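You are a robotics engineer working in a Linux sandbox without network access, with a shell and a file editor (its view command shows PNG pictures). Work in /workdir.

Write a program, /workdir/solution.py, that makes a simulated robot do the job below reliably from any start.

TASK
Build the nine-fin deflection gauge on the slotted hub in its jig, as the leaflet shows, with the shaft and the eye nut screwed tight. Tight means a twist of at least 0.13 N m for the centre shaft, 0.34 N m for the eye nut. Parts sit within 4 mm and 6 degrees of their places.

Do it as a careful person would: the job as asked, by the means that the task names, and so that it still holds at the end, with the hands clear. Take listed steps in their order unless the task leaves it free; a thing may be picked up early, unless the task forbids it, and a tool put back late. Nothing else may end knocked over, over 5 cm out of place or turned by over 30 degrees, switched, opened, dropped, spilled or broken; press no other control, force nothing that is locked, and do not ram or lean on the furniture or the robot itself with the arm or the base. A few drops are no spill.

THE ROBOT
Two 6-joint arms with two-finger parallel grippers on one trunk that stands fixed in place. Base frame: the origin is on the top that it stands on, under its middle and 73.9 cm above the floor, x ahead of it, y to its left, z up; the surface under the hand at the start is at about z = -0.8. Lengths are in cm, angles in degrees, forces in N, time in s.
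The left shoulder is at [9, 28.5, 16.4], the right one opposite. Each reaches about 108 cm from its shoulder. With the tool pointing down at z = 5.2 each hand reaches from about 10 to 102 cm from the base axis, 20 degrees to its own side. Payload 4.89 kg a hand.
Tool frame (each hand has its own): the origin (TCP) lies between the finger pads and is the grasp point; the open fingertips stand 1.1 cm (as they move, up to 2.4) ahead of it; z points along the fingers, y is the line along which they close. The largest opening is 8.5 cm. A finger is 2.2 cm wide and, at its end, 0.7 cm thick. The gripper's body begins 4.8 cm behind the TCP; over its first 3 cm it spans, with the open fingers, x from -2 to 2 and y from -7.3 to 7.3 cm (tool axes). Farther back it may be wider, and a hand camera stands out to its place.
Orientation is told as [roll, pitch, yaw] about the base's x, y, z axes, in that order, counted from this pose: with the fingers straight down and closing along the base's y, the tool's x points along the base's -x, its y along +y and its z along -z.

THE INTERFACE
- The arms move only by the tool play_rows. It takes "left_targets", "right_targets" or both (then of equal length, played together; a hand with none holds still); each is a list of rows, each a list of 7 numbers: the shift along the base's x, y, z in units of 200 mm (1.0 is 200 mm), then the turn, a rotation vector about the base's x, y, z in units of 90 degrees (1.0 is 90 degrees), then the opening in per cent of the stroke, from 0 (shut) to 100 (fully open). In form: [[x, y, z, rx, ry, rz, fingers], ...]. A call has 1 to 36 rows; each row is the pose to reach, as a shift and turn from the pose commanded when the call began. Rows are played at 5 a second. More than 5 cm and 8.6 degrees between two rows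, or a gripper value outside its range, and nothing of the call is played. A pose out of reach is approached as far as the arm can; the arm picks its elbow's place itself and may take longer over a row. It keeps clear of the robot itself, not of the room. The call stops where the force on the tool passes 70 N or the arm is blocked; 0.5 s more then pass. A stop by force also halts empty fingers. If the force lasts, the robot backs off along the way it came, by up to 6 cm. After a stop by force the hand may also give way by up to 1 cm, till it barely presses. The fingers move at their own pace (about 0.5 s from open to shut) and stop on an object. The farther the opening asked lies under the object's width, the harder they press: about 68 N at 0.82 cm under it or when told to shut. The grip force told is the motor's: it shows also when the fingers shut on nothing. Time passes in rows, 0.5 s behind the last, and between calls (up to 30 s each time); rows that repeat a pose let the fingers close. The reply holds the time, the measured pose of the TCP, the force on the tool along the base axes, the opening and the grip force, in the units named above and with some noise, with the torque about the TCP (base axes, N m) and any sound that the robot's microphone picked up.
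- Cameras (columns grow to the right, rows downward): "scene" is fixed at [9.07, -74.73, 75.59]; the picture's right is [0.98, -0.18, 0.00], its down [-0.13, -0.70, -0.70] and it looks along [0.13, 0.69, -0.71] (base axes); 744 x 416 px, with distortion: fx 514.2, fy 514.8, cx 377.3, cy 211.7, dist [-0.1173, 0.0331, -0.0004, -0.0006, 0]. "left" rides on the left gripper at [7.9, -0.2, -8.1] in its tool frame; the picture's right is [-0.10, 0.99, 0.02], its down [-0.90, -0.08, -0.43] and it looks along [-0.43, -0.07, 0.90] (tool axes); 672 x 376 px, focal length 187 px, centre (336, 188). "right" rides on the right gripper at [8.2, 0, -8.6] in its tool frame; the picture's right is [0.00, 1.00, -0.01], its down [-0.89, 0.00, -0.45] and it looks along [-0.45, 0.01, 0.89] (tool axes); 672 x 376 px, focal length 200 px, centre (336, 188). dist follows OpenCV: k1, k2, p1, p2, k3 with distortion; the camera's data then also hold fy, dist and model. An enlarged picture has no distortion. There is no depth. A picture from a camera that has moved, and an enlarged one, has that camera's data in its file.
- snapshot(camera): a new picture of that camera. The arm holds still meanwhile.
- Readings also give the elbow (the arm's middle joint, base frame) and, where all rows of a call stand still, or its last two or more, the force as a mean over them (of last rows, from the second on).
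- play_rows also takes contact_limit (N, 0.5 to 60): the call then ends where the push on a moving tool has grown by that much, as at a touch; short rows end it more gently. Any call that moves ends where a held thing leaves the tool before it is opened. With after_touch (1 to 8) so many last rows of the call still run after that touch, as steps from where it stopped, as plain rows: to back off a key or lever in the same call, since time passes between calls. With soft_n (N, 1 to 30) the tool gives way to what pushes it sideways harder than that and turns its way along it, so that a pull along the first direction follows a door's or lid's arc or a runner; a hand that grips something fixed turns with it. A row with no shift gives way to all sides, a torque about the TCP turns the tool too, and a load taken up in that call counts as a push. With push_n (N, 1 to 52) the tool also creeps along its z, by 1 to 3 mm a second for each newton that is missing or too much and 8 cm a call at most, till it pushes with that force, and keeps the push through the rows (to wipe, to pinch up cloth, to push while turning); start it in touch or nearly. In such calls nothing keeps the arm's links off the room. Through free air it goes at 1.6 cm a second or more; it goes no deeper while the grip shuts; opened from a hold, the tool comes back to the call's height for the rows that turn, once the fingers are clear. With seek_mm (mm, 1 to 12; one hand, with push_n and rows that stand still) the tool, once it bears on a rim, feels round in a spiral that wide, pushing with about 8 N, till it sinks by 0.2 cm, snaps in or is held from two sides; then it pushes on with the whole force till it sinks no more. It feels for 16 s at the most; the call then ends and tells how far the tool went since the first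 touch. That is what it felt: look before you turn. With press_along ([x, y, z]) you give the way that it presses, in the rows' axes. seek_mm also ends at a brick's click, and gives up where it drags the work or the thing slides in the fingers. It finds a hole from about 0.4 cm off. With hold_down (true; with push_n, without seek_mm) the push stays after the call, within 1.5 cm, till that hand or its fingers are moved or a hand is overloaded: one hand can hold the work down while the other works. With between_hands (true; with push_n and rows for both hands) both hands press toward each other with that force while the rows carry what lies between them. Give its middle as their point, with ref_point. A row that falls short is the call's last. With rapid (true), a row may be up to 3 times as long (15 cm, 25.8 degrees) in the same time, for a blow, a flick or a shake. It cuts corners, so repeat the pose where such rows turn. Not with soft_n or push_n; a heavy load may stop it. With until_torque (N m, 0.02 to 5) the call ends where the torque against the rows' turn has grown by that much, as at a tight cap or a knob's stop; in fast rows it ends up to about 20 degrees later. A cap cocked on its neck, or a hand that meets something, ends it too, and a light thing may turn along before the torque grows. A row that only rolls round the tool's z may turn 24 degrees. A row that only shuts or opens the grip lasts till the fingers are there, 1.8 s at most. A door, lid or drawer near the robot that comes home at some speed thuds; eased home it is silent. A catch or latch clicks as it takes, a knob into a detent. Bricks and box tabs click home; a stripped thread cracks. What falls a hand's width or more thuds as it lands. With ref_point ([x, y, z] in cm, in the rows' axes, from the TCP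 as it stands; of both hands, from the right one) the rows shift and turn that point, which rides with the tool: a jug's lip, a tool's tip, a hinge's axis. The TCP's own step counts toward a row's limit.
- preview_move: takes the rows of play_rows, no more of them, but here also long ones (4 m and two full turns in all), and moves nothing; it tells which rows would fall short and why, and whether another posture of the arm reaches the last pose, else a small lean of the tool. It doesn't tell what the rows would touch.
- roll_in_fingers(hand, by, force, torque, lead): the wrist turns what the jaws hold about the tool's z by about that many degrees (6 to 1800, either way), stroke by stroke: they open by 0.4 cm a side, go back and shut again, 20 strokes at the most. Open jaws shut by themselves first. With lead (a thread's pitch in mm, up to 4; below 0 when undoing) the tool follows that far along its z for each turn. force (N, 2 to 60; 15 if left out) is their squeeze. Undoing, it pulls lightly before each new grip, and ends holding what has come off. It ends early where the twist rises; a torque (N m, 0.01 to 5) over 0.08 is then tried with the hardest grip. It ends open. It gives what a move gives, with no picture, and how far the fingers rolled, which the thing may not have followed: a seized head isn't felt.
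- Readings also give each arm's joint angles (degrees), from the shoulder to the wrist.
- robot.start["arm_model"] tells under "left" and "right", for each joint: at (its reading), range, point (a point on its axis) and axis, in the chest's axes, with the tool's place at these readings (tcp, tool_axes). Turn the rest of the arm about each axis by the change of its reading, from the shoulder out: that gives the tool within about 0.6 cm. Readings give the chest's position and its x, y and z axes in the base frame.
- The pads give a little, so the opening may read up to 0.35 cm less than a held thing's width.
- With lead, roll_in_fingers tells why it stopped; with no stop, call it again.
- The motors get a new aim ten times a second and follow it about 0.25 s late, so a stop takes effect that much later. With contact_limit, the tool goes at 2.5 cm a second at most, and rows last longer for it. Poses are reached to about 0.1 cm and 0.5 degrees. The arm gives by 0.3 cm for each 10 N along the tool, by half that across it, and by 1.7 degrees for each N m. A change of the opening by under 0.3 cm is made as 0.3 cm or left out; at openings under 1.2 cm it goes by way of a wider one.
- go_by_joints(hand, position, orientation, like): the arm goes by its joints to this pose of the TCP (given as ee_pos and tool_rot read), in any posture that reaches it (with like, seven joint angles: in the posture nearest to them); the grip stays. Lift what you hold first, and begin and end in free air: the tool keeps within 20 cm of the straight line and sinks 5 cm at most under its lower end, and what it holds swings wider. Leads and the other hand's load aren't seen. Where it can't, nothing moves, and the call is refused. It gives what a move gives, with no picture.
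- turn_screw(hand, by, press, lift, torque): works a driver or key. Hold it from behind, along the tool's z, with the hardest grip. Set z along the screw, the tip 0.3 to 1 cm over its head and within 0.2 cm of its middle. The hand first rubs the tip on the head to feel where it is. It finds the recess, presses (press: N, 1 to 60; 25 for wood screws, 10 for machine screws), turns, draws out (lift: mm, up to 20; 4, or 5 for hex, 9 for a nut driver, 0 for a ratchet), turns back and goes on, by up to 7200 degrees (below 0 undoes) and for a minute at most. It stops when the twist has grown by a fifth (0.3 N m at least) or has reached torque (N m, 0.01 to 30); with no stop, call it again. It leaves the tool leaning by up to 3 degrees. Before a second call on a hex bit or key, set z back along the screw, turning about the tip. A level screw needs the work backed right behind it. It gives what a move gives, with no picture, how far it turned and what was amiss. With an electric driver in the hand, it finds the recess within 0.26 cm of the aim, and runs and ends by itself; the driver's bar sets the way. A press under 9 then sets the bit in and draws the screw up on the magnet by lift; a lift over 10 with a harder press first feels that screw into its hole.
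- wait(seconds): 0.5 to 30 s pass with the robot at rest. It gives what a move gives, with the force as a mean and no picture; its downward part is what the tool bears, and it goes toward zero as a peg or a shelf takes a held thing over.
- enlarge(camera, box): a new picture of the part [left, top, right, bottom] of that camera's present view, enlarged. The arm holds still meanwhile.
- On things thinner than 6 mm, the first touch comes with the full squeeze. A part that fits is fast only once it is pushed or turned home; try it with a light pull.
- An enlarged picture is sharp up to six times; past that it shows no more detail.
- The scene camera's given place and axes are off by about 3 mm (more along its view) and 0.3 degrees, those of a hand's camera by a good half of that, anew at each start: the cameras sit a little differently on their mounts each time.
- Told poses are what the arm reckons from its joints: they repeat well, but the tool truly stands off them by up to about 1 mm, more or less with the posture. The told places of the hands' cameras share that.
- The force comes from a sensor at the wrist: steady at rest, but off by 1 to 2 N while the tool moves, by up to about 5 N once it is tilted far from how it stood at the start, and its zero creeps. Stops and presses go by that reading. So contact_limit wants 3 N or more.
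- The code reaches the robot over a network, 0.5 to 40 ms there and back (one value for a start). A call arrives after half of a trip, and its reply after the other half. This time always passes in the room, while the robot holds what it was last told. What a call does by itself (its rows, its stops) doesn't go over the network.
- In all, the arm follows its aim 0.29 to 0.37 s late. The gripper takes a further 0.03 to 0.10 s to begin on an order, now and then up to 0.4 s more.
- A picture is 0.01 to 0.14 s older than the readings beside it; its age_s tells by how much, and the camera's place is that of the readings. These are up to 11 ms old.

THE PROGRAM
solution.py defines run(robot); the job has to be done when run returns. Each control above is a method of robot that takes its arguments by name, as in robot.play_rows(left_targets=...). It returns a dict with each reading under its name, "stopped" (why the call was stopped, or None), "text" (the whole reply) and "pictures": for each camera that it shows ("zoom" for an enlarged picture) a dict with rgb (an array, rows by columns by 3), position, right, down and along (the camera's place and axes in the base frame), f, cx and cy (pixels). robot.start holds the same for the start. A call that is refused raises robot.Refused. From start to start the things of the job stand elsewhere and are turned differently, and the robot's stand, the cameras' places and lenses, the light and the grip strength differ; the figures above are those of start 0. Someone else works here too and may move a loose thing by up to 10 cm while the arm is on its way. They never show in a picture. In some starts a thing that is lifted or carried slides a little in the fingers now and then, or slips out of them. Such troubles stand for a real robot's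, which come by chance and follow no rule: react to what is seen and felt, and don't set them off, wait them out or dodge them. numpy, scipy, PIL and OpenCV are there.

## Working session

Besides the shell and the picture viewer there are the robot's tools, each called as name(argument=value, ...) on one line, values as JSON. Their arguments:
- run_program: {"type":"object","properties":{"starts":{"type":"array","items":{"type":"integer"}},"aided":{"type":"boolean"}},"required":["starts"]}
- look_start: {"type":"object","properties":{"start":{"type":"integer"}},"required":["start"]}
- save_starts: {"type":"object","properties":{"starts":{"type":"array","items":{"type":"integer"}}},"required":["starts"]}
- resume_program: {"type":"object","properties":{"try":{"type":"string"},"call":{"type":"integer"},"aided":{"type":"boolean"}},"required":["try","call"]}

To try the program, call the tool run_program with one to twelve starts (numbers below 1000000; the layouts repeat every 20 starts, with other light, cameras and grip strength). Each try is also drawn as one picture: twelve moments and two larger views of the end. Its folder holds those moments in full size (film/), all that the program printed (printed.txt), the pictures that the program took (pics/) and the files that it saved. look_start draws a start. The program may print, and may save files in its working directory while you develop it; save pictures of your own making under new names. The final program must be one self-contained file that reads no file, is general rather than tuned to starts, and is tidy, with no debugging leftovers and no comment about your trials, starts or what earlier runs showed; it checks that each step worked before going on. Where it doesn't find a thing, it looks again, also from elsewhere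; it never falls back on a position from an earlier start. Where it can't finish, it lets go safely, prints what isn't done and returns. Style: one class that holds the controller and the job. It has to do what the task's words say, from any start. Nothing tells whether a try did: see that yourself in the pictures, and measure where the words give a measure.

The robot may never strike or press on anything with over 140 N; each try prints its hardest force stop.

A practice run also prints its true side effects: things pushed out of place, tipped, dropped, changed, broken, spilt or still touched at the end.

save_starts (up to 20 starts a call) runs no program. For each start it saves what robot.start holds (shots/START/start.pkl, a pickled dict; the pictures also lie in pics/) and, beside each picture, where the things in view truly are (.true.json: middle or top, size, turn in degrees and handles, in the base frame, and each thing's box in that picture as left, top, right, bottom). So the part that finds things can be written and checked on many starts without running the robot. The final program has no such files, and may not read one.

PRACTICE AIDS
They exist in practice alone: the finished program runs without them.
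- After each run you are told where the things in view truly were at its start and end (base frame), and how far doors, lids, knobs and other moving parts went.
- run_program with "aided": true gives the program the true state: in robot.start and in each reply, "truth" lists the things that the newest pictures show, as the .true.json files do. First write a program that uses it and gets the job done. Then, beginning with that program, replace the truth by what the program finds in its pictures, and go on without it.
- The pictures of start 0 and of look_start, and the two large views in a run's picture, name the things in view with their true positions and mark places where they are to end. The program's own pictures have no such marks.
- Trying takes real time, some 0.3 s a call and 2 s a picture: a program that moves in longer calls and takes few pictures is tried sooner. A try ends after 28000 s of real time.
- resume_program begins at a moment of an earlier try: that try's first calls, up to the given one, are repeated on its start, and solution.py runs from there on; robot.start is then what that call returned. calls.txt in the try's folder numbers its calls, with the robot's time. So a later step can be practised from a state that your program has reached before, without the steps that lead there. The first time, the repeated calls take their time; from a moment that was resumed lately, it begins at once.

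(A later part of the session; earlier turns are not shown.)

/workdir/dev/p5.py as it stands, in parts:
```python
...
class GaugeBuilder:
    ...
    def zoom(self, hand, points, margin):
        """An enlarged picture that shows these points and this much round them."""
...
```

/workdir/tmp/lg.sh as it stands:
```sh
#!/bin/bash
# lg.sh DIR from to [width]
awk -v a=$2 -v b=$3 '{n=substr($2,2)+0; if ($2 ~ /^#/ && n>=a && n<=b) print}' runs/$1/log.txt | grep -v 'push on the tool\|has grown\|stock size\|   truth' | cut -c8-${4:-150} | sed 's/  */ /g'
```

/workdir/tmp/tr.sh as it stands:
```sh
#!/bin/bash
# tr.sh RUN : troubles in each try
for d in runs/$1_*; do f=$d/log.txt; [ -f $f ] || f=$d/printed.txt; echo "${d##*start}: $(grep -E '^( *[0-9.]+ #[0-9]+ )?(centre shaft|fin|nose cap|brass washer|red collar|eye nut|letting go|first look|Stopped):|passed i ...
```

run_program(starts=[432,440,441,442,443,444,445,446,447,448,449])

```text
start 432: the program ran to its end; ended at 1136 s after 542 calls; force stops 0; side effects: none; picture: runs/044_start432/film.png
truly, at the start (base frame, cm): gauge fin middle [28.9, 24.4, 6.8], turned 179.0 degrees; gauge fin middle [28.9, 20.6, 6.8], turned 179.0 degrees; gauge fin middle [28.8, 16.8, 6.8], turned 179.0 degrees; gauge fin middle [28.7, 13.0, 6.8], turned 179.0 degrees; gauge fin middle [28.6, 9.1, 6.8], turned 179.0 degrees; gauge fin middle [39.9, -24.1, 6.8], turned 174.0 degrees; gauge fin middle [39.5, -27.9, 6.8], turned 174.0 degrees; gauge fin middle [39.0, -31.7, 6.8], turned 174.0 degrees; gauge fin middle [38.6, -35.5, 6.8], turned 174.0 degrees; nose cap middle [13.0, 7.7, 1.4], turned 167.0 degrees; brass washer middle [31.1, -18.4, -0.2], turned 175.0 degrees; red collar middle [39.6,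 -2.4, 0.0], turned -92.0 degrees; centre shaft middle [16.2, -14.2, 8.3], turned -78.0 degrees; eye nut middle [1.3, -24.5, 0.9], turned -147.0 degrees; leaflet middle [57.1, -34.0, 12.4], turned -94.0 degrees; fin holder middle [40.5, -30.0, 0.8], turned -96.0 degrees
truly, at the end (base frame, cm): gauge fin middle [25.6, -5.9, 10.1], turned 175.0 degrees; gauge fin middle [26.8, -3.3, 10.1], turned 135.0 degrees; gauge fin middle [29.4, -2.1, 10.1], turned 96.0 degrees; gauge fin middle [33.9, -5.2, 10.1], turned 15.0 degrees; gauge fin middle [32.2, -2.7, 10.1], turned 55.0 degrees; gauge fin middle [31.7, -10.1, 10.1], turned -65.0 degrees; gauge fin middle [33.7, -8.0, 10.1], turned -25.0 degrees; gauge fin middle [28.7, -10.4, 10.1], turned -105.0 degrees; gauge fin middle [26.4, -8.7, 10.1], turned -145.0 degrees; nose cap middle [29.8, -6.3, 17.0], turned -179.0 degrees; brass washer middle [29.8, -6.3, 19.1], turned -172.0 degrees; red collar middle [29.8, -6.3, 19.7], turned -159.0 degrees; centre shaft middle [29.8, -6.2, 13.6], turned 22.0 degrees; eye nut middle [29.8, -6.2, 22.8], turned -41.0 degrees

start 440: the program ran to its end; ended at 1069 s after 513 calls; force stops 0; side effects: none; picture: runs/044_start440/film.png
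truly, at the start (base frame, cm): gauge fin middle [28.7, -17.6, 6.9], turned 21.0 degrees; gauge fin middle [27.4, -14.0, 6.9], turned 21.0 degrees; gauge fin middle [26.0, -10.4, 6.9], turned 21.0 degrees; gauge fin middle [24.7, -6.8, 6.9], turned 21.0 degrees; gauge fin middle [23.3, -3.3, 6.9], turned 21.0 degrees; gauge fin middle [28.7, 4.7, 6.9], turned -153.0 degrees; gauge fin middle [30.4, 1.2, 6.9], turned -153.0 degrees; gauge fin middle [32.2, -2.2, 6.9], turned -153.0 degrees; gauge fin middle [33.9, -5.6, 6.9], turned -153.0 degrees; nose cap middle [8.5, 13.3, 1.2], turned 93.0 degrees; brass washer middle [43.6, 17.1, -0.5], turned 125.0 degrees; red collar middle [18.5, -30.0, -0.3], turned 41.0 degrees; centre shaft middle [25.2, 33.0, 8.5], turned 136.0 degrees; eye nut middle [12.4, -0.4, 0.2], turned 14.0 degrees; alcohol spray trigger middle [55.9, 31.4, 17.1], turned to -0.0 degrees (shut 0.0, open 20.0); alcohol spray middle [54.2, 33.8, 10.4], turned 124.0 degrees
truly, at the end (base frame, cm): gauge fin middle [21.9, 18.0, 10.5], turned 148.0 degrees; gauge fin middle [21.3, 15.2, 10.5], turned -172.0 degrees; gauge fin middle [22.6, 12.6, 10.5], turned -132.0 degrees; gauge fin middle [25.4, 11.6, 10.5], turned -92.0 degrees; gauge fin middle [29.7, 14.9, 10.5], turned -12.0 degrees; gauge fin middle [27.1, 19.7, 10.5], turned 68.0 degrees; gauge fin middle [29.3, 17.8, 10.5], turned 28.0 degrees; gauge fin middle [24.2, 19.8, 10.5], turned 108.0 degrees; gauge fin middle [28.1, 12.4, 10.5], turned -52.0 degrees; nose cap middle [25.5, 15.8, 17.9], turned 121.0 degrees; brass washer middle [25.5, 15.8, 20.1], turned 113.0 degrees; red collar middle [25.5, 15.8, 20.8], turned 69.0 degrees; centre shaft middle [25.5, 15.8, 14.3], turned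 -91.0 degrees; eye nut middle [25.5, 15.8, 24.1], turned -6.0 degrees
truly, parts that move: alcohol spray trigger turns from 0 (shut) to 20 (open) degrees: -0 at the start, -0 to -0 on the way, -0 at the end

start 441: the program ran to its end; ended at 1033 s after 501 calls; force stops 0; side effects: none; picture: runs/044_start441/film.png
truly, at the start (base frame, cm): gauge fin middle [32.1, -16.8, 7.4], turned -155.0 degrees; gauge fin middle [33.7, -20.3, 7.4], turned -155.0 degrees; gauge fin middle [35.3, -23.7, 7.4], turned -155.0 degrees; gauge fin middle [37.0, -27.2, 7.4], turned -155.0 degrees; gauge fin middle [38.6, -30.7, 7.4], turned -155.0 degrees; gauge fin middle [45.0, -11.2, 7.4], turned -164.0 degrees; gauge fin middle [46.1, -14.9, 7.4], turned -164.0 degrees; gauge fin middle [47.1, -18.6, 7.4], turned -164.0 degrees; gauge fin middle [48.1, -22.3, 7.4], turned -164.0 degrees; nose cap middle [20.5, 16.4, 1.8], turned 119.0 degrees; brass washer middle [25.4, -9.6, 0.1], turned -143.0 degrees; red collar middle [18.4, -24.5, 0.3], turned 39.0 degrees; centre shaft middle [51.0, 31.5, 8.9], turned 86.0 degrees; eye nut middle [32.7, -40.4, 0.8], turned -31.0 degrees; leaflet middle [66.3, -18.4, 12.1], turned -78.0 degrees; parts board middle [52.5, 24.8, 1.1], turned -67.0 degrees
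truly, at the end (base frame, cm): gauge fin middle [40.5, -0.9, 10.8], turned -11.0 degrees; gauge fin middle [33.5, -3.3, 10.8], turned -131.0 degrees; gauge fin middle [37.9, 3.9, 10.8], turned 68.0 degrees; gauge fin middle [35.0, 4.0, 10.8], turned 109.0 degrees; gauge fin middle [32.7, 2.1, 10.8], turned 149.0 degrees; gauge fin middle [39.0, -3.4, 10.8], turned -51.0 degrees; gauge fin middle [36.2, -4.3, 10.8], turned -91.0 degrees; gauge fin middle [40.0, 2.0, 10.8], turned 29.0 degrees; gauge fin middle [32.1, -0.8, 10.8], turned -171.0 degrees; nose cap middle [36.4, -0.1, 18.0], turned 107.0 degrees; brass washer middle [36.4, -0.1, 20.1], turned -114.0 degrees; red collar middle [36.3, -0.1, 20.8], turned 26.0 degrees; centre shaft middle [36.3, -0.1, 14.5], turned -116.0 degrees; eye nut middle [36.3, -0.1, 24.0], turned 58.0 degrees

start 442: the program ran to its end; ended at 1147 s after 544 calls; force stops 1, the hardest at 70 N; side effects: none; picture: runs/044_start442/film.png
truly, at the start (base frame, cm): gauge fin middle [38.4, 36.2, 7.2], turned -173.0 degrees; gauge fin middle [38.8, 32.1, 7.2], turned -173.0 degrees; gauge fin middle [39.3, 28.0, 7.2], turned -173.0 degrees; gauge fin middle [39.8, 23.9, 7.2], turned -173.0 degrees; gauge fin middle [40.3, 19.8, 7.2], turned -173.0 degrees; gauge fin middle [35.3, -8.1, 7.2], turned -132.0 degrees; gauge fin middle [38.4, -10.9, 7.2], turned -132.0 degrees; gauge fin middle [41.4, -13.6, 7.2], turned -132.0 degrees; gauge fin middle [44.4, -16.4, 7.2], turned -132.0 degrees; nose cap middle [13.8, 12.3, 1.2], turned 95.0 degrees; brass washer middle [6.6, -8.4, -0.5], turned -111.0 degrees; red collar middle [5.8, -18.2, -0.3], turned 170.0 degrees; centre shaft middle [25.6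, -7.8, 8.8], turned -37.0 degrees; eye nut middle [32.2, -21.9, 0.2], turned -16.0 degrees; leaflet middle [66.0, -12.6, 13.5], turned -81.0 degrees; fin holder middle [40.8, -11.2, 0.5], turned -42.0 degrees
truly, at the end (base frame, cm): gauge fin middle [25.2, 9.1, 10.8], turned -172.0 degrees; gauge fin middle [25.8, 12.1, 10.8], turned 148.0 degrees; gauge fin middle [28.2, 14.0, 10.8], turned 108.0 degrees; gauge fin middle [33.5, 11.8, 10.8], turned 28.0 degrees; gauge fin middle [31.3, 13.9, 10.8], turned 68.0 degrees; gauge fin middle [32.3, 6.2, 10.8], turned -52.0 degrees; gauge fin middle [33.9, 8.8, 10.8], turned -12.0 degrees; gauge fin middle [29.4, 5.3, 10.8], turned -92.0 degrees; gauge fin middle [26.6, 6.4, 10.8], turned -132.0 degrees; nose cap middle [29.6, 9.7, 18.4], turned 123.0 degrees; brass washer middle [29.6, 9.8, 20.7], turned -164.0 degrees; red collar middle [29.5, 9.7, 21.4], turned -162.0 degrees; centre shaft middle [29.6, 9.8, 14.7], turned 96.0 degrees; eye nut middle [32.2, -21.9, 0.2], turned -16.0 degrees

start 443: the program ran to its end; ended at 1135 s after 533 calls; force stops 0; side effects: none; picture: runs/044_start443/film.png
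truly, at the start (base frame, cm): gauge fin middle [55.8, 32.0, 7.7], turned 137.0 degrees; gauge fin middle [52.8, 28.9, 7.7], turned 137.0 degrees; gauge fin middle [49.9, 25.7, 7.7], turned 137.0 degrees; gauge fin middle [47.0, 22.6, 7.7], turned 137.0 degrees; gauge fin middle [44.1, 19.4, 7.7], turned 137.0 degrees; gauge fin middle [49.3, -16.2, 7.7], turned -176.0 degrees; gauge fin middle [49.6, -20.4, 7.7], turned -176.0 degrees; gauge fin middle [50.0, -24.7, 7.7], turned -176.0 degrees; gauge fin middle [50.3, -29.0, 7.7], turned -176.0 degrees; nose cap middle [30.7, 23.0, 1.8], turned 46.0 degrees; brass washer middle [52.0, -40.6, 0.0], turned -122.0 degrees; red collar middle [22.3, -37.2, 0.2], turned 75.0 degrees; centre shaft middle [35.0, -20.3, 9.4], turned -26.0 degrees; eye nut middle [33.1, -11.5, 0.8], turned 177.0 degrees; slotted hub middle [40.7, -2.9, 4.6], turned -86.0 degrees; fin holder middle [51.3, -22.5, 1.1], turned -86.0 degrees
truly, at the end (base frame, cm): gauge fin middle [36.0, -3.0, 11.4], turned -178.0 degrees; gauge fin middle [37.0, 0.0, 11.4], turned 141.0 degrees; gauge fin middle [39.7, 1.7, 11.4], turned 102.0 degrees; gauge fin middle [42.9, 1.2, 11.4], turned 61.0 degrees; gauge fin middle [45.0, -1.1, 11.4], turned 22.0 degrees; gauge fin middle [43.2, -6.9, 11.4], turned -58.0 degrees; gauge fin middle [45.2, -4.3, 11.4], turned -18.0 degrees; gauge fin middle [40.0, -7.5, 11.4], turned -99.0 degrees; gauge fin middle [37.1, -6.0, 11.4], turned -138.0 degrees; nose cap middle [40.7, -2.9, 19.0], turned 27.0 degrees; brass washer middle [40.7, -2.9, 21.3], turned -58.0 degrees; red collar middle [40.7, -2.9, 22.0], turned 97.0 degrees; centre shaft middle [40.7, -2.9, 15.3], turned 7.0 degrees; eye nut middle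 [40.7, -2.9, 25.5], turned -146.0 degrees

start 444: the program ran to its end; ended at 1125 s after 537 calls; force stops 0; side effects: none; picture: runs/044_start444/film.png
truly, at the start (base frame, cm): gauge fin middle [52.6, 29.4, 8.2], turned 157.0 degrees; gauge fin middle [51.0, 25.5, 8.2], turned 157.0 degrees; gauge fin middle [49.3, 21.5, 8.2], turned 157.0 degrees; gauge fin middle [47.6, 17.6, 8.2], turned 157.0 degrees; gauge fin middle [46.0, 13.7, 8.2], turned 157.0 degrees; gauge fin middle [47.9, -21.3, 8.2], turned 178.0 degrees; gauge fin middle [47.7, -25.5, 8.2], turned 178.0 degrees; gauge fin middle [47.5, -29.8, 8.2], turned 178.0 degrees; gauge fin middle [47.4, -34.1, 8.2], turned 178.0 degrees; nose cap middle [15.8, 18.9, 2.0], turned 99.0 degrees; brass washer middle [54.5, -1.7, 0.1], turned 114.0 degrees; red collar middle [29.8, 11.7, 0.4], turned 91.0 degrees; centre shaft middle [26.6, -24.0, 9.9], turned -32.0 degrees; eye nut middle [39.0, -16.0, 0.9], turned -162.0 degrees; bar code scanner middle [68.5, 11.9, 9.2], turned -4.0 degrees; leaflet middle [69.4, -29.2, 13.9], turned -99.0 degrees
truly, at the end (base frame, cm): gauge fin middle [34.8, -1.7, 12.0], turned 170.0 degrees; gauge fin middle [36.6, 1.0, 12.0], turned 130.0 degrees; gauge fin middle [39.6, 2.1, 12.0], turned 90.0 degrees; gauge fin middle [44.1, -1.8, 12.0], turned 10.0 degrees; gauge fin middle [42.6, 1.1, 12.0], turned 50.0 degrees; gauge fin middle [43.6, -4.9, 12.0], turned -30.0 degrees; gauge fin middle [41.1, -6.9, 12.0], turned -70.0 degrees; gauge fin middle [37.9, -7.0, 12.0], turned -110.0 degrees; gauge fin middle [35.4, -4.9, 12.0], turned -150.0 degrees; nose cap middle [39.5, -2.5, 20.0], turned 109.0 degrees; brass washer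 middle [39.5, -2.6, 22.4], turned 124.0 degrees; red collar middle [39.5, -2.5, 23.1], turned 100.0 degrees; centre shaft middle [39.5, -2.5, 16.1], turned 64.0 degrees; eye nut middle [39.5, -2.5, 26.8], turned -77.0 degrees

start 445: the program ran to its end; ended at 1096 s after 515 calls; force stops 0; side effects: none; picture: runs/044_start445/film.png
truly, at the start (base frame, cm): gauge fin middle [37.5, -38.8, 7.2], turned -4.0 degrees; gauge fin middle [37.8, -35.0, 7.2], turned -4.0 degrees; gauge fin middle [38.0, -31.2, 7.2], turned -4.0 degrees; gauge fin middle [38.3, -27.4, 7.2], turned -4.0 degrees; gauge fin middle [38.6, -23.5, 7.2], turned -4.0 degrees; gauge fin middle [19.2, -33.2, 7.2], turned -153.0 degrees; gauge fin middle [21.0, -36.7, 7.2], turned -153.0 degrees; gauge fin middle [22.7, -40.1, 7.2], turned -153.0 degrees; gauge fin middle [24.4, -43.5, 7.2], turned -153.0 degrees; nose cap middle [18.9, 12.3, 1.7], turned 95.0 degrees; brass washer middle [4.0, -25.8, 0.0], turned 125.0 degrees; red collar middle [45.3, -39.5, 0.2], turned 48.0 degrees; centre shaft middle [47.9, 2.1, 8.8], turned -87.0 degrees; eye nut middle [13.7, -18.3, 0.7], turned -83.0 degrees; fin holder middle [36.7, -31.1, 1.0], turned 86.0 degrees; slotted hub middle [28.5, -7.2, 4.3], turned -87.0 degrees
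truly, at the end (base frame, cm): gauge fin middle [32.5, -8.6, 10.7], turned -19.0 degrees; gauge fin middle [24.2, -7.2, 10.7], turned -180.0 degrees; gauge fin middle [27.7, -3.0, 10.7], turned 101.0 degrees; gauge fin middle [25.2, -4.5, 10.7], turned 141.0 degrees; gauge fin middle [30.7, -10.9, 10.7], turned -59.0 degrees; gauge fin middle [25.2, -10.0, 10.7], turned -140.0 degrees; gauge fin middle [27.8, -11.4, 10.7], turned -99.0 degrees; gauge fin middle [32.4, -5.7, 10.7], turned 21.0 degrees; gauge fin middle [30.6, -3.5, 10.7], turned 60.0 degrees; nose cap middle [28.5, -7.2, 17.8], turned 76.0 degrees; brass washer middle [28.5, -7.2, 19.9], turned -175.0 degrees; red collar middle [28.5, -7.2, 20.6], turned 108.0 degrees; centre shaft middle [28.5, -7.2, 14.3], turned -60.0 degrees; eye nut middle [28.5, -7.2, 23.8], turned -110.0 degrees

start 446: the program ran to its end; ended at 1117 s after 540 calls; force stops 0; side effects: none; picture: runs/044_start446/film.png
truly, at the start (base frame, cm): gauge fin middle [39.1, -13.4, 6.5], turned 175.0 degrees; gauge fin middle [38.8, -17.2, 6.5], turned 175.0 degrees; gauge fin middle [38.4, -21.0, 6.5], turned 175.0 degrees; gauge fin middle [38.1, -24.8, 6.5], turned 175.0 degrees; gauge fin middle [37.8, -28.5, 6.5], turned 175.0 degrees; gauge fin middle [55.2, 20.7, 6.5], turned 142.0 degrees; gauge fin middle [52.9, 17.7, 6.5], turned 142.0 degrees; gauge fin middle [50.5, 14.7, 6.5], turned 142.0 degrees; gauge fin middle [48.2, 11.7, 6.5], turned 142.0 degrees; brass washer middle [45.1, 4.0, -0.7], turned 52.0 degrees; red collar middle [18.0, -27.7, -0.5], turned 34.0 degrees; centre shaft middle [23.0, -5.2, 8.0], turned 53.0 degrees; eye nut middle [27.0, -26.4, 0.4], turned -2.0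 degrees; leaflet middle [58.3, -25.4, 11.1], turned -99.0 degrees; alcohol spray trigger middle [57.8, 42.2, 15.2], turned to -0.0 degrees (shut 0.0, open 20.0); fin holder middle [52.7, 15.4, 0.3], turned -128.0 degrees
truly, at the end (base frame, cm): gauge fin middle [37.9, 3.3, 9.9], turned -32.0 degrees; gauge fin middle [35.6, 1.5, 9.9], turned -72.0 degrees; gauge fin middle [32.8, 1.6, 9.9], turned -111.0 degrees; gauge fin middle [30.6, 3.5, 9.9], turned -152.0 degrees; gauge fin middle [30.2, 6.4, 9.9], turned 168.0 degrees; gauge fin middle [31.8, 8.8, 9.9], turned 128.0 degrees; gauge fin middle [34.4, 9.7, 9.9], turned 88.0 degrees; gauge fin middle [38.4, 6.1, 9.9], turned 8.0 degrees; gauge fin middle [37.1, 8.6, 9.9], turned 49.0 degrees; nose cap middle [34.3, 5.5, 17.0], turned 35.0 degrees; brass washer middle [34.3, 5.5, 19.2], turned 103.0 degrees; red collar middle [34.3, 5.5, 19.8], turned 42.0 degrees; centre shaft middle [34.3, 5.5, 13.6], turned -104.0 degrees; eye nut middle [34.3, 5.5, 23.1], turned 4.0 degrees
truly, parts that move: alcohol spray trigger turns from 0 (shut) to 20 (open) degrees: -0 at the start, -0 to -0 on the way, -0 at the end

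start 447: the program ran to its end; ended at 1073 s after 512 calls; force stops 0; side effects: none; picture: runs/044_start447/film.png
truly, at the start (base frame, cm): gauge fin middle [41.1, 25.2, 8.4], turned -173.0 degrees; gauge fin middle [41.6, 21.1, 8.4], turned -173.0 degrees; gauge fin middle [42.2, 17.0, 8.4], turned -173.0 degrees; gauge fin middle [42.7, 12.8, 8.4], turned -173.0 degrees; gauge fin middle [43.3, 8.7, 8.4], turned -173.0 degrees; gauge fin middle [38.3, -13.7, 8.4], turned -165.0 degrees; gauge fin middle [39.4, -17.7, 8.4], turned -165.0 degrees; gauge fin middle [40.4, -21.7, 8.4], turned -165.0 degrees; gauge fin middle [41.5, -25.7, 8.4], turned -165.0 degrees; brass washer middle [18.4, -27.6, -0.3], turned -141.0 degrees; red collar middle [25.8, -41.3, -0.1], turned -11.0 degrees; centre shaft middle [26.2, -17.7, 10.3], turned -71.0 degrees; eye nut middle [32.9, -40.4, 0.4], turned 72.0 degrees; leaflet middle [63.9, -25.2, 12.8], turned -83.0 degrees; fin holder middle [41.2, -19.4, 0.9], turned -75.0 degrees; fin holder middle [43.6, 17.1, 0.9], turned -83.0 degrees
truly, at the end (base frame, cm): gauge fin middle [25.7, -5.3, 12.6], turned -169.0 degrees; gauge fin middle [26.2, -2.2, 12.6], turned 151.0 degrees; gauge fin middle [28.5, -0.1, 12.6], turned 111.0 degrees; gauge fin middle [31.6, 0.0, 12.6], turned 72.0 degrees; gauge fin middle [34.1, -1.9, 12.6], turned 32.0 degrees; gauge fin middle [33.2, -7.7, 12.6], turned -48.0 degrees; gauge fin middle [30.4, -8.9, 12.6], turned -88.0 degrees; gauge fin middle [34.8, -5.0, 12.6], turned -8.0 degrees; gauge fin middle [27.4, -8.0, 12.6], turned -128.0 degrees; nose cap middle [30.2, -4.4, 21.2], turned -90.0 degrees; brass washer middle [30.2, -4.4, 23.8], turned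 -150.0 degrees; red collar middle [30.1, -4.4, 24.6], turned -20.0 degrees; centre shaft middle [30.2, -4.4, 17.0], turned 97.0 degrees; eye nut middle [30.2, -4.4, 28.5], turned 28.0 degrees

start 448: the program ran to its end; ended at 1237 s after 578 calls; force stops 0; side effects: none; picture: runs/044_start448/film.png
truly, at the start (base frame, cm): gauge fin middle [50.5, -21.0, 7.0], turned 19.0 degrees; gauge fin middle [49.3, -17.4, 7.0], turned 19.0 degrees; gauge fin middle [48.0, -13.7, 7.0], turned 19.0 degrees; gauge fin middle [46.8, -10.0, 7.0], turned 19.0 degrees; gauge fin middle [45.5, -6.4, 7.0], turned 19.0 degrees; gauge fin middle [22.7, -8.0, 7.0], turned -158.0 degrees; gauge fin middle [24.1, -11.6, 7.0], turned -158.0 degrees; gauge fin middle [25.6, -15.2, 7.0], turned -158.0 degrees; gauge fin middle [27.1, -18.7, 7.0], turned -158.0 degrees; nose cap middle [48.4, 21.1, 1.3], turned -161.0 degrees; brass washer middle [34.8, -1.2, -0.5], turned 164.0 degrees; red collar middle [42.2, -23.2, -0.3], turned 176.0 degrees; centre shaft middle [21.3, 20.6, 8.7], turned -93.0 degrees; eye nut middle [43.4, 3.0, 0.2], turned 56.0 degrees; alcohol spray trigger middle [44.1, 42.8, 15.8], turned to -0.0 degrees (shut 0.0, open 20.0); alcohol spray middle [42.0, 40.7, 9.6], turned -133.0 degrees
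truly, at the end (base frame, cm): gauge fin middle [33.9, 13.3, 10.6], turned 72.0 degrees; gauge fin middle [28.5, 8.4, 10.6], turned -168.0 degrees; gauge fin middle [31.0, 13.2, 10.6], turned 112.0 degrees; gauge fin middle [28.9, 11.3, 10.6], turned 152.0 degrees; gauge fin middle [36.2, 11.5, 10.6], turned 32.0 degrees; gauge fin middle [35.4, 6.1, 10.6], turned -48.0 degrees; gauge fin middle [36.8, 8.7, 10.6], turned -8.0 degrees; gauge fin middle [32.8, 5.0, 10.6], turned -88.0 degrees; gauge fin middle [30.0, 5.9, 10.6], turned -128.0 degrees; nose cap middle [32.6, 9.3, 18.0], turned -169.0 degrees; brass washer middle [32.6, 9.3, 20.3], turned 155.0 degrees; red collar middle [32.6, 9.3, 21.0], turned -153.0 degrees; centre shaft middle [32.6, 9.3, 14.4], turned 144.0 degrees; eye nut middle [32.6, 9.3, 24.3], turned 20.0 degrees
truly, parts that move: alcohol spray trigger turns from 0 (shut) to 20 (open) degrees: -0 at the start, -0 to -0 on the way, -0 at the end

start 449: the program ran to its end; ended at 1090 s after 522 calls; force stops 0; side effects: none; picture: runs/044_start449/film.png
truly, at the start (base frame, cm): gauge fin middle [20.2, 31.3, 6.6], turned -137.0 degrees; gauge fin middle [22.8, 28.6, 6.6], turned -137.0 degrees; gauge fin middle [25.4, 25.8, 6.6], turned -137.0 degrees; gauge fin middle [28.0, 23.0, 6.6], turned -137.0 degrees; gauge fin middle [30.6, 20.2, 6.6], turned -137.0 degrees; gauge fin middle [33.3, -6.5, 6.6], turned 171.0 degrees; gauge fin middle [32.7, -10.3, 6.6], turned 171.0 degrees; gauge fin middle [32.1, -14.0, 6.6], turned 171.0 degrees; gauge fin middle [31.6, -17.8, 6.6], turned 171.0 degrees; nose cap middle [3.9, 18.0, 1.0], turned 116.0 degrees; brass washer middle [37.3, 7.8, -0.7],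 turned 113.0 degrees; red collar middle [34.4, -25.9, -0.5], turned 30.0 degrees; centre shaft middle [7.1, -12.2, 8.2], turned 64.0 degrees; eye nut middle [37.9, -0.9, -0.1], turned 32.0 degrees; leaflet middle [56.4, -5.1, 11.5], turned -82.0 degrees; bar code scanner middle [45.7, 31.0, 7.3], turned -141.0 degrees
truly, at the end (base frame, cm): gauge fin middle [22.1, 5.9, 10.1], turned -171.0 degrees; gauge fin middle [22.6, 8.8, 10.1], turned 149.0 degrees; gauge fin middle [30.4, 5.8, 10.1], turned -10.0 degrees; gauge fin middle [24.8, 10.5, 10.1], turned 109.0 degrees; gauge fin middle [29.9, 8.7, 10.1], turned 30.0 degrees; gauge fin middle [27.7, 10.6, 10.1], turned 70.0 degrees; gauge fin middle [28.9, 3.4, 10.1], turned -50.0 degrees; gauge fin middle [26.2, 2.4, 10.1], turned -90.0 degrees; gauge fin middle [23.5, 3.4, 10.1], turned -130.0 degrees; nose cap middle [26.2, 6.6, 17.4], turned 145.0 degrees; brass washer middle [26.2, 6.6, 19.5], turned 143.0 degrees; red collar middle [26.2, 6.6, 20.2], turned 59.0 degrees; centre shaft middle [26.2, 6.6, 13.8], turned -94.0 degrees; eye nut middle [26.2, 6.6, 23.5], turned 22.0 degrees
```

```bash
cd /workdir; tmp/tr.sh 044; a=$(grep -m1 'MOUNT nut' runs/044_start442/log.txt | awk '{print substr($2,2)}'); tmp/lg.sh 044_start442 $a 2000 220 | head -70
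```

```text
432: #399 eye nut: the arm didn't get there;
440: 
441: 
442: #361  limit at 70 N (the readings are from after the stop); the comman;#411 eye nut: the fingers met something beside it;#426 eye nut: the fingers met something beside it;#442 eye nut: the fingers met something beside it;#443 eye nut: it can't be taken from there;#469 eye nut: the fingers met something beside it;#483 eye nut: the fingers met something beside it;#499 eye nut: the fingers met something beside it;#500 eye nut: it can't be taken from there;#526 eye nut: the fingers met something beside it;#541 eye nut: the fingers met something beside it;#542 Stopped: the eye nut failed 10 times. 
443: 
444: 
445: 
446: 
447: 
448: #130 fin: it isn't where it seemed to be;#147 fin: it isn't where it seemed to be;#166 fin: it isn't where it seemed to be;
449: 
#397 sits 0.77 collar at [29.69 9.7 21.05] tilt 0.1 yaw 28
#397 sits True [ 0.11 0.07 -0.26]
#397 MOUNT nut 14 cpu 63
#397 plan right cost 3.32 [ 21. 43. 2. 28. -11. -161.] cam -0.6
#401 measure 0.74 nut at [ 32.26 -21.9 0.19] tilt 101.5 yaw -107
#401 plan right cost 3.23 [ 21. 43. 2. 28. -11. -161.] cam -0.6
#404 measure 0.71 nut at [ 32.26 -21.92 0.21] tilt 102.8 yaw -107
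#410 lower short 0.82 push [0. 0.8 0.2]
#411 eye nut: the fingers met something beside it
#412 MOUNT nut 14 cpu 65
#412 plan left cost 3.45 [-46. 65. 2. 1. -30. -92.] cam -0.6
#417 measure 0.72 nut at [ 32.24 -21.86 0.27] tilt 100.2 yaw -107
#417 plan left cost 3.09 [-46. 65. 2. 0. -30. -91.] cam -0.6
#419 measure 0.70 nut at [ 32.22 -21.86 0.19] tilt 102.2 yaw -108
#425 lower short 0.87 push [-0.1 0.7 -0.1]
#426 eye nut: the fingers met something beside it
#427 MOUNT nut 14 cpu 67
#427 plan right cost 4.46 [ 8. 25. 2. -8. 6. -146.] cam -0.9
#432 measure 0.70 nut at [ 32.3 -21.9 0.22] tilt 100.3 yaw -107
#432 plan right cost 4.09 [ 8. 25. 2. -8. 6. -145.] cam -0.9
#435 measure 0.69 nut at [ 32.3 -21.9 0.23] tilt 100.5 yaw -107
#441 lower short 1.11 push [-0.3 0. 1.2]
#442 eye nut: the fingers met something beside it
#443 MOUNT nut 14 cpu 69
#443 eye nut: it can't be taken from there
#444 MOUNT nut 14 cpu 69
#454 detect nut 1 -> 1 best left 0.67
#454 1.38 nut at [ 32.25 -21.96 0.16] tilt 101.0 yaw -107
#454 plan left cost 4.71 [-60. 70. 2. 2. 10. -77.] cam -0.9
#459 measure 0.71 nut at [ 32.23 -21.88 0.36] tilt 100.1 yaw -106
#459 plan left cost 4.84 [-60. 70. 2. 2. 10. -76.] cam -0.9
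#462 measure 0.71 nut at [ 32.24 -21.86 0.32] tilt 100.3 yaw -107
#468 lower short 1.03 push [ 0.2 -0.2 -0.3]
#469 eye nut: the fingers met something beside it
#470 MOUNT nut 14 cpu 76
#470 plan left cost 5.85 [-46. 65. 2. 0. -30. -91.] cam -0.6
#474 measure 0.74 nut at [ 32.25 -21.84 0.33] tilt 100.3 yaw -107
#474 plan left cost 3.45 [-55. 70. 2. 5. -4. -35.] cam -1.0
#476 measure 0.75 nut at [ 32.24 -21.84 0.32] tilt 101.8 yaw -107
#482 lower short 1.09 push [-0.5 -0.3 0.9]
#483 eye nut: the fingers met something beside it
#484 MOUNT nut 14 cpu 78
#484 plan left cost 6.14 [-46. 65. 2. 0. -30. -91.] cam -0.6
#488 measure 0.74 nut at [ 32.25 -21.85 0.34] tilt 100.4 yaw -107
#488 plan right cost 6.09 [19. 39. 2. 18. -8. 24.] cam 0.8
#492 measure 0.71 nut at [ 32.24 -21.88 0.29] tilt 100.6 yaw -107
#498 lower short 0.83 push [-0.3 0.4 -0.1]
#499 eye nut: the fingers met something beside it
#500 MOUNT nut 14 cpu 80
#500 eye nut: it can't be taken from there
#501 MOUNT nut 14 cpu 80
#511 detect nut 1 -> 1 best left 0.40
#511 1.38 nut at [ 32.24 -21.95 0.16] tilt 102.8 yaw -107
#511 plan left cost 6.59 [-46. 64. 2. -1. -30. 92.] cam 0.6
#516 measure 0.72 nut at [ 32.21 -21.88 0.32] tilt 102.2 yaw -107
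#516 plan left cost 6.23 [-46. 65. 2. 1. -30. -91.] cam -0.6
#519 measure 0.70 nut at [ 32.21 -21.87 0.23] tilt 102.3 yaw -108
#525 lower short 0.74 push [-0.6 -0.1 -0.1]
#526 eye nut: the fingers met something beside it
#527 MOUNT nut 14 cpu 87
#527 plan left cost 6.58 [-46. 64. 2. 0. -30. 90.] cam 0.6
#532 measure 0.68 nut at [ 32.26 -21.86 0.23] tilt 101.4 yaw -107
#532 plan left cost 6.64 [-46. 64. 2. -1. -30. 92.] cam 0.7
#534 measure 0.69 nut at [ 32.25 -21.86 0.16] tilt 98.9 yaw -107
#540 lower short 0.85 push [ 0.3 0.1 -0.3]
#541 eye nut: the fingers met something beside it
#542 Stopped: the eye nut failed 10 times. Not fitted or not tight: 1 eye nut.
#544 END cpu 89
```

```bash
cd /workdir; grep fixtures runs/044_start442/log.txt; tmp/lg.sh 044_start442 340 375 260; tmp/lg.sh 044_start432 392 420 260; cd runs/044_start442; python -c "
import cv2,numpy as np,glob
ims=[cv2.imread(f) for f in ['o0404_m_nut.jpg','o0419_m_nut.jpg']]
ims.append(np.hstack([cv2.imread(f) for f in sorted(glob.glob('pics/*zoom.png'))[-11:-9]]))
W=max(r.shape[1] for r in ims)
cv2.imwrite('/workdir/tmp/a.png',np.vstack([np.pad(r,((0,0),(0,W-r.shape[1]),(0,0))) for r in ims]))
"
```

```text
 109.6 #97   fixtures [('jig', [29.5, 9.7, -0.8], -171), ('board', [26.0, -16.8, -0.8], 93)]
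#344 lower short 0.03 push [-0.8 -0.1 -0.1]
#348 sits 0.62 cap at [29.55 9.62 18.4 ] tilt 0.3 yaw 28
#348 sits True [-0.03 -0.07 0.07]
#348 MOUNT washer 12 cpu 59
#348 plan right cost 0.58 [60. 27. 2. -6. 8. 50.] cam 0.3
#351 measure 0.74 washer at [ 6.61 -8.45 -0.78] tilt 0.0 yaw 0
#351 plan right cost 0.48 [60. 27. 2. -6. 8. 50.] cam 0.3
#353 measure 0.65 washer at [ 6.58 -8.44 -0.6 ] tilt 0.0 yaw 0
#359 lower short -0.05 push [0. 0.6 0.7]
#361 > play_rows ['stopped in row 1 (right hand): the force on the tool passed its limit at 70 N (the readings are from after the stop); the commande']
#361 shut 3.28 of 3.30 [0.2, -2.0, -1.1] 77.3
#364 realign 0.61 cap at [29.59 9.7 18.33] tilt 0.0 yaw 28
#364 moved [ 0.02 0.01 -0. ] q [ 52. 51. 27. -10. 1. 6.] held washer at [29.54 9.7 25.03] tilt 0.0 yaw -52
#369 lower short 0.16 push [-0.2 -0.2 1.4]
#373 sits 0.77 washer at [29.66 9.62 20.41] tilt 0.2 yaw -52
#373 sits True [ 0.07 -0.08 -0.2 ]
#373 MOUNT collar 13 cpu 62
#373 plan right cost 1.01 [ 45. 24. 2. 18. 8. -24.] cam -0.9
#375 measure 0.76 collar at [ 5.7 -18.43 -0.72] tilt 0.0 yaw 0
#375 plan right cost 1.01 [ 45. 24. 2. 18. 8. -24.] cam -0.9
#394 sits 0.76 collar at [30.03 -6.28 19.35] tilt 0.2 yaw -63
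#394 sits True [ 0.07 -0.08 -0.4 ]
#394 MOUNT nut 14 cpu 65
#394 plan right cost 3.72 [ 85. 28. 2. 26. -16. 30.] cam -0.9
#398 > play_rows ["right hand out of reach, approached as far as the arm can: row 2 (row 2: the arm would meet the robot's body; short by 1.4 cm and "]
#399 eye nut: the arm didn't get there
#399 MOUNT nut 14 cpu 66
#399 plan right cost 3.72 [ 85. 28. 2. 26. -16. 30.] cam -0.9
#404 measure 0.52 nut at [ 1.35 -24.57 0.41] tilt 104.5 yaw 131
#404 plan right cost 3.48 [ 84. 28. 2. 26. -15. 28.] cam -0.9
#406 measure 0.54 nut at [ 1.41 -24.54 0.59] tilt 106.9 yaw 125
#412 lower short 0.02 push [-0.4 0.6 0.7]
#414 shut 4.20 of 4.06 [-1.0, -0.7, -0.6] 55.0
#417 meeting [ 22.07 35.84 30.93 -34.11 27.55 19.47]
#419 sight 0.53 nut at [41.8 -0.19 29.58] tilt 38.4 yaw 55
```

View /workdir/tmp/a.png

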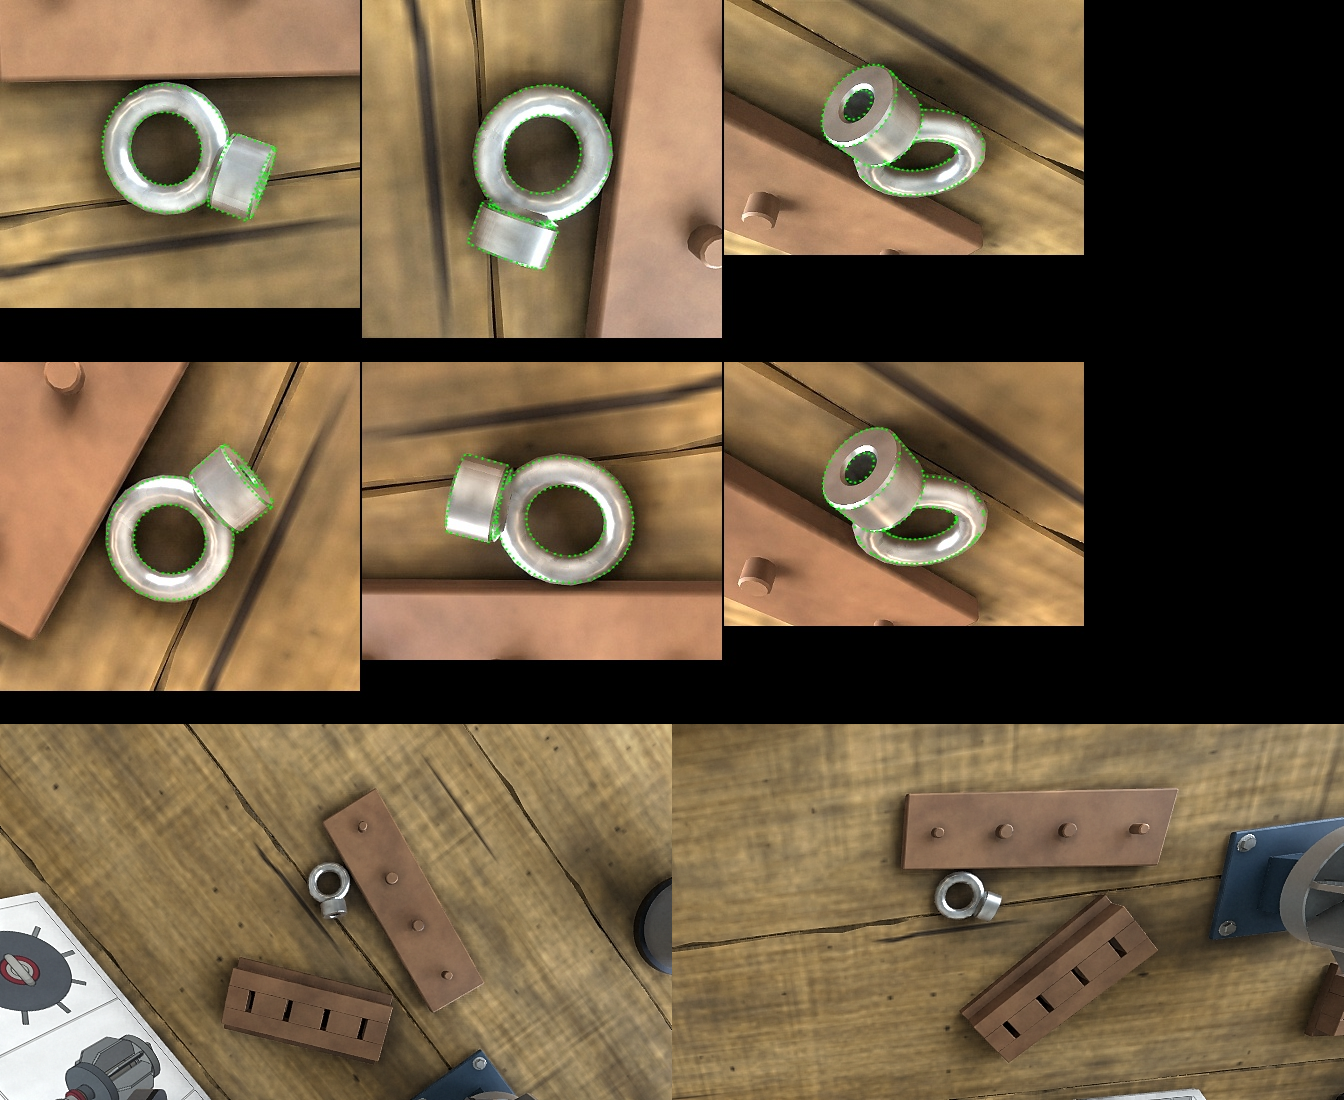

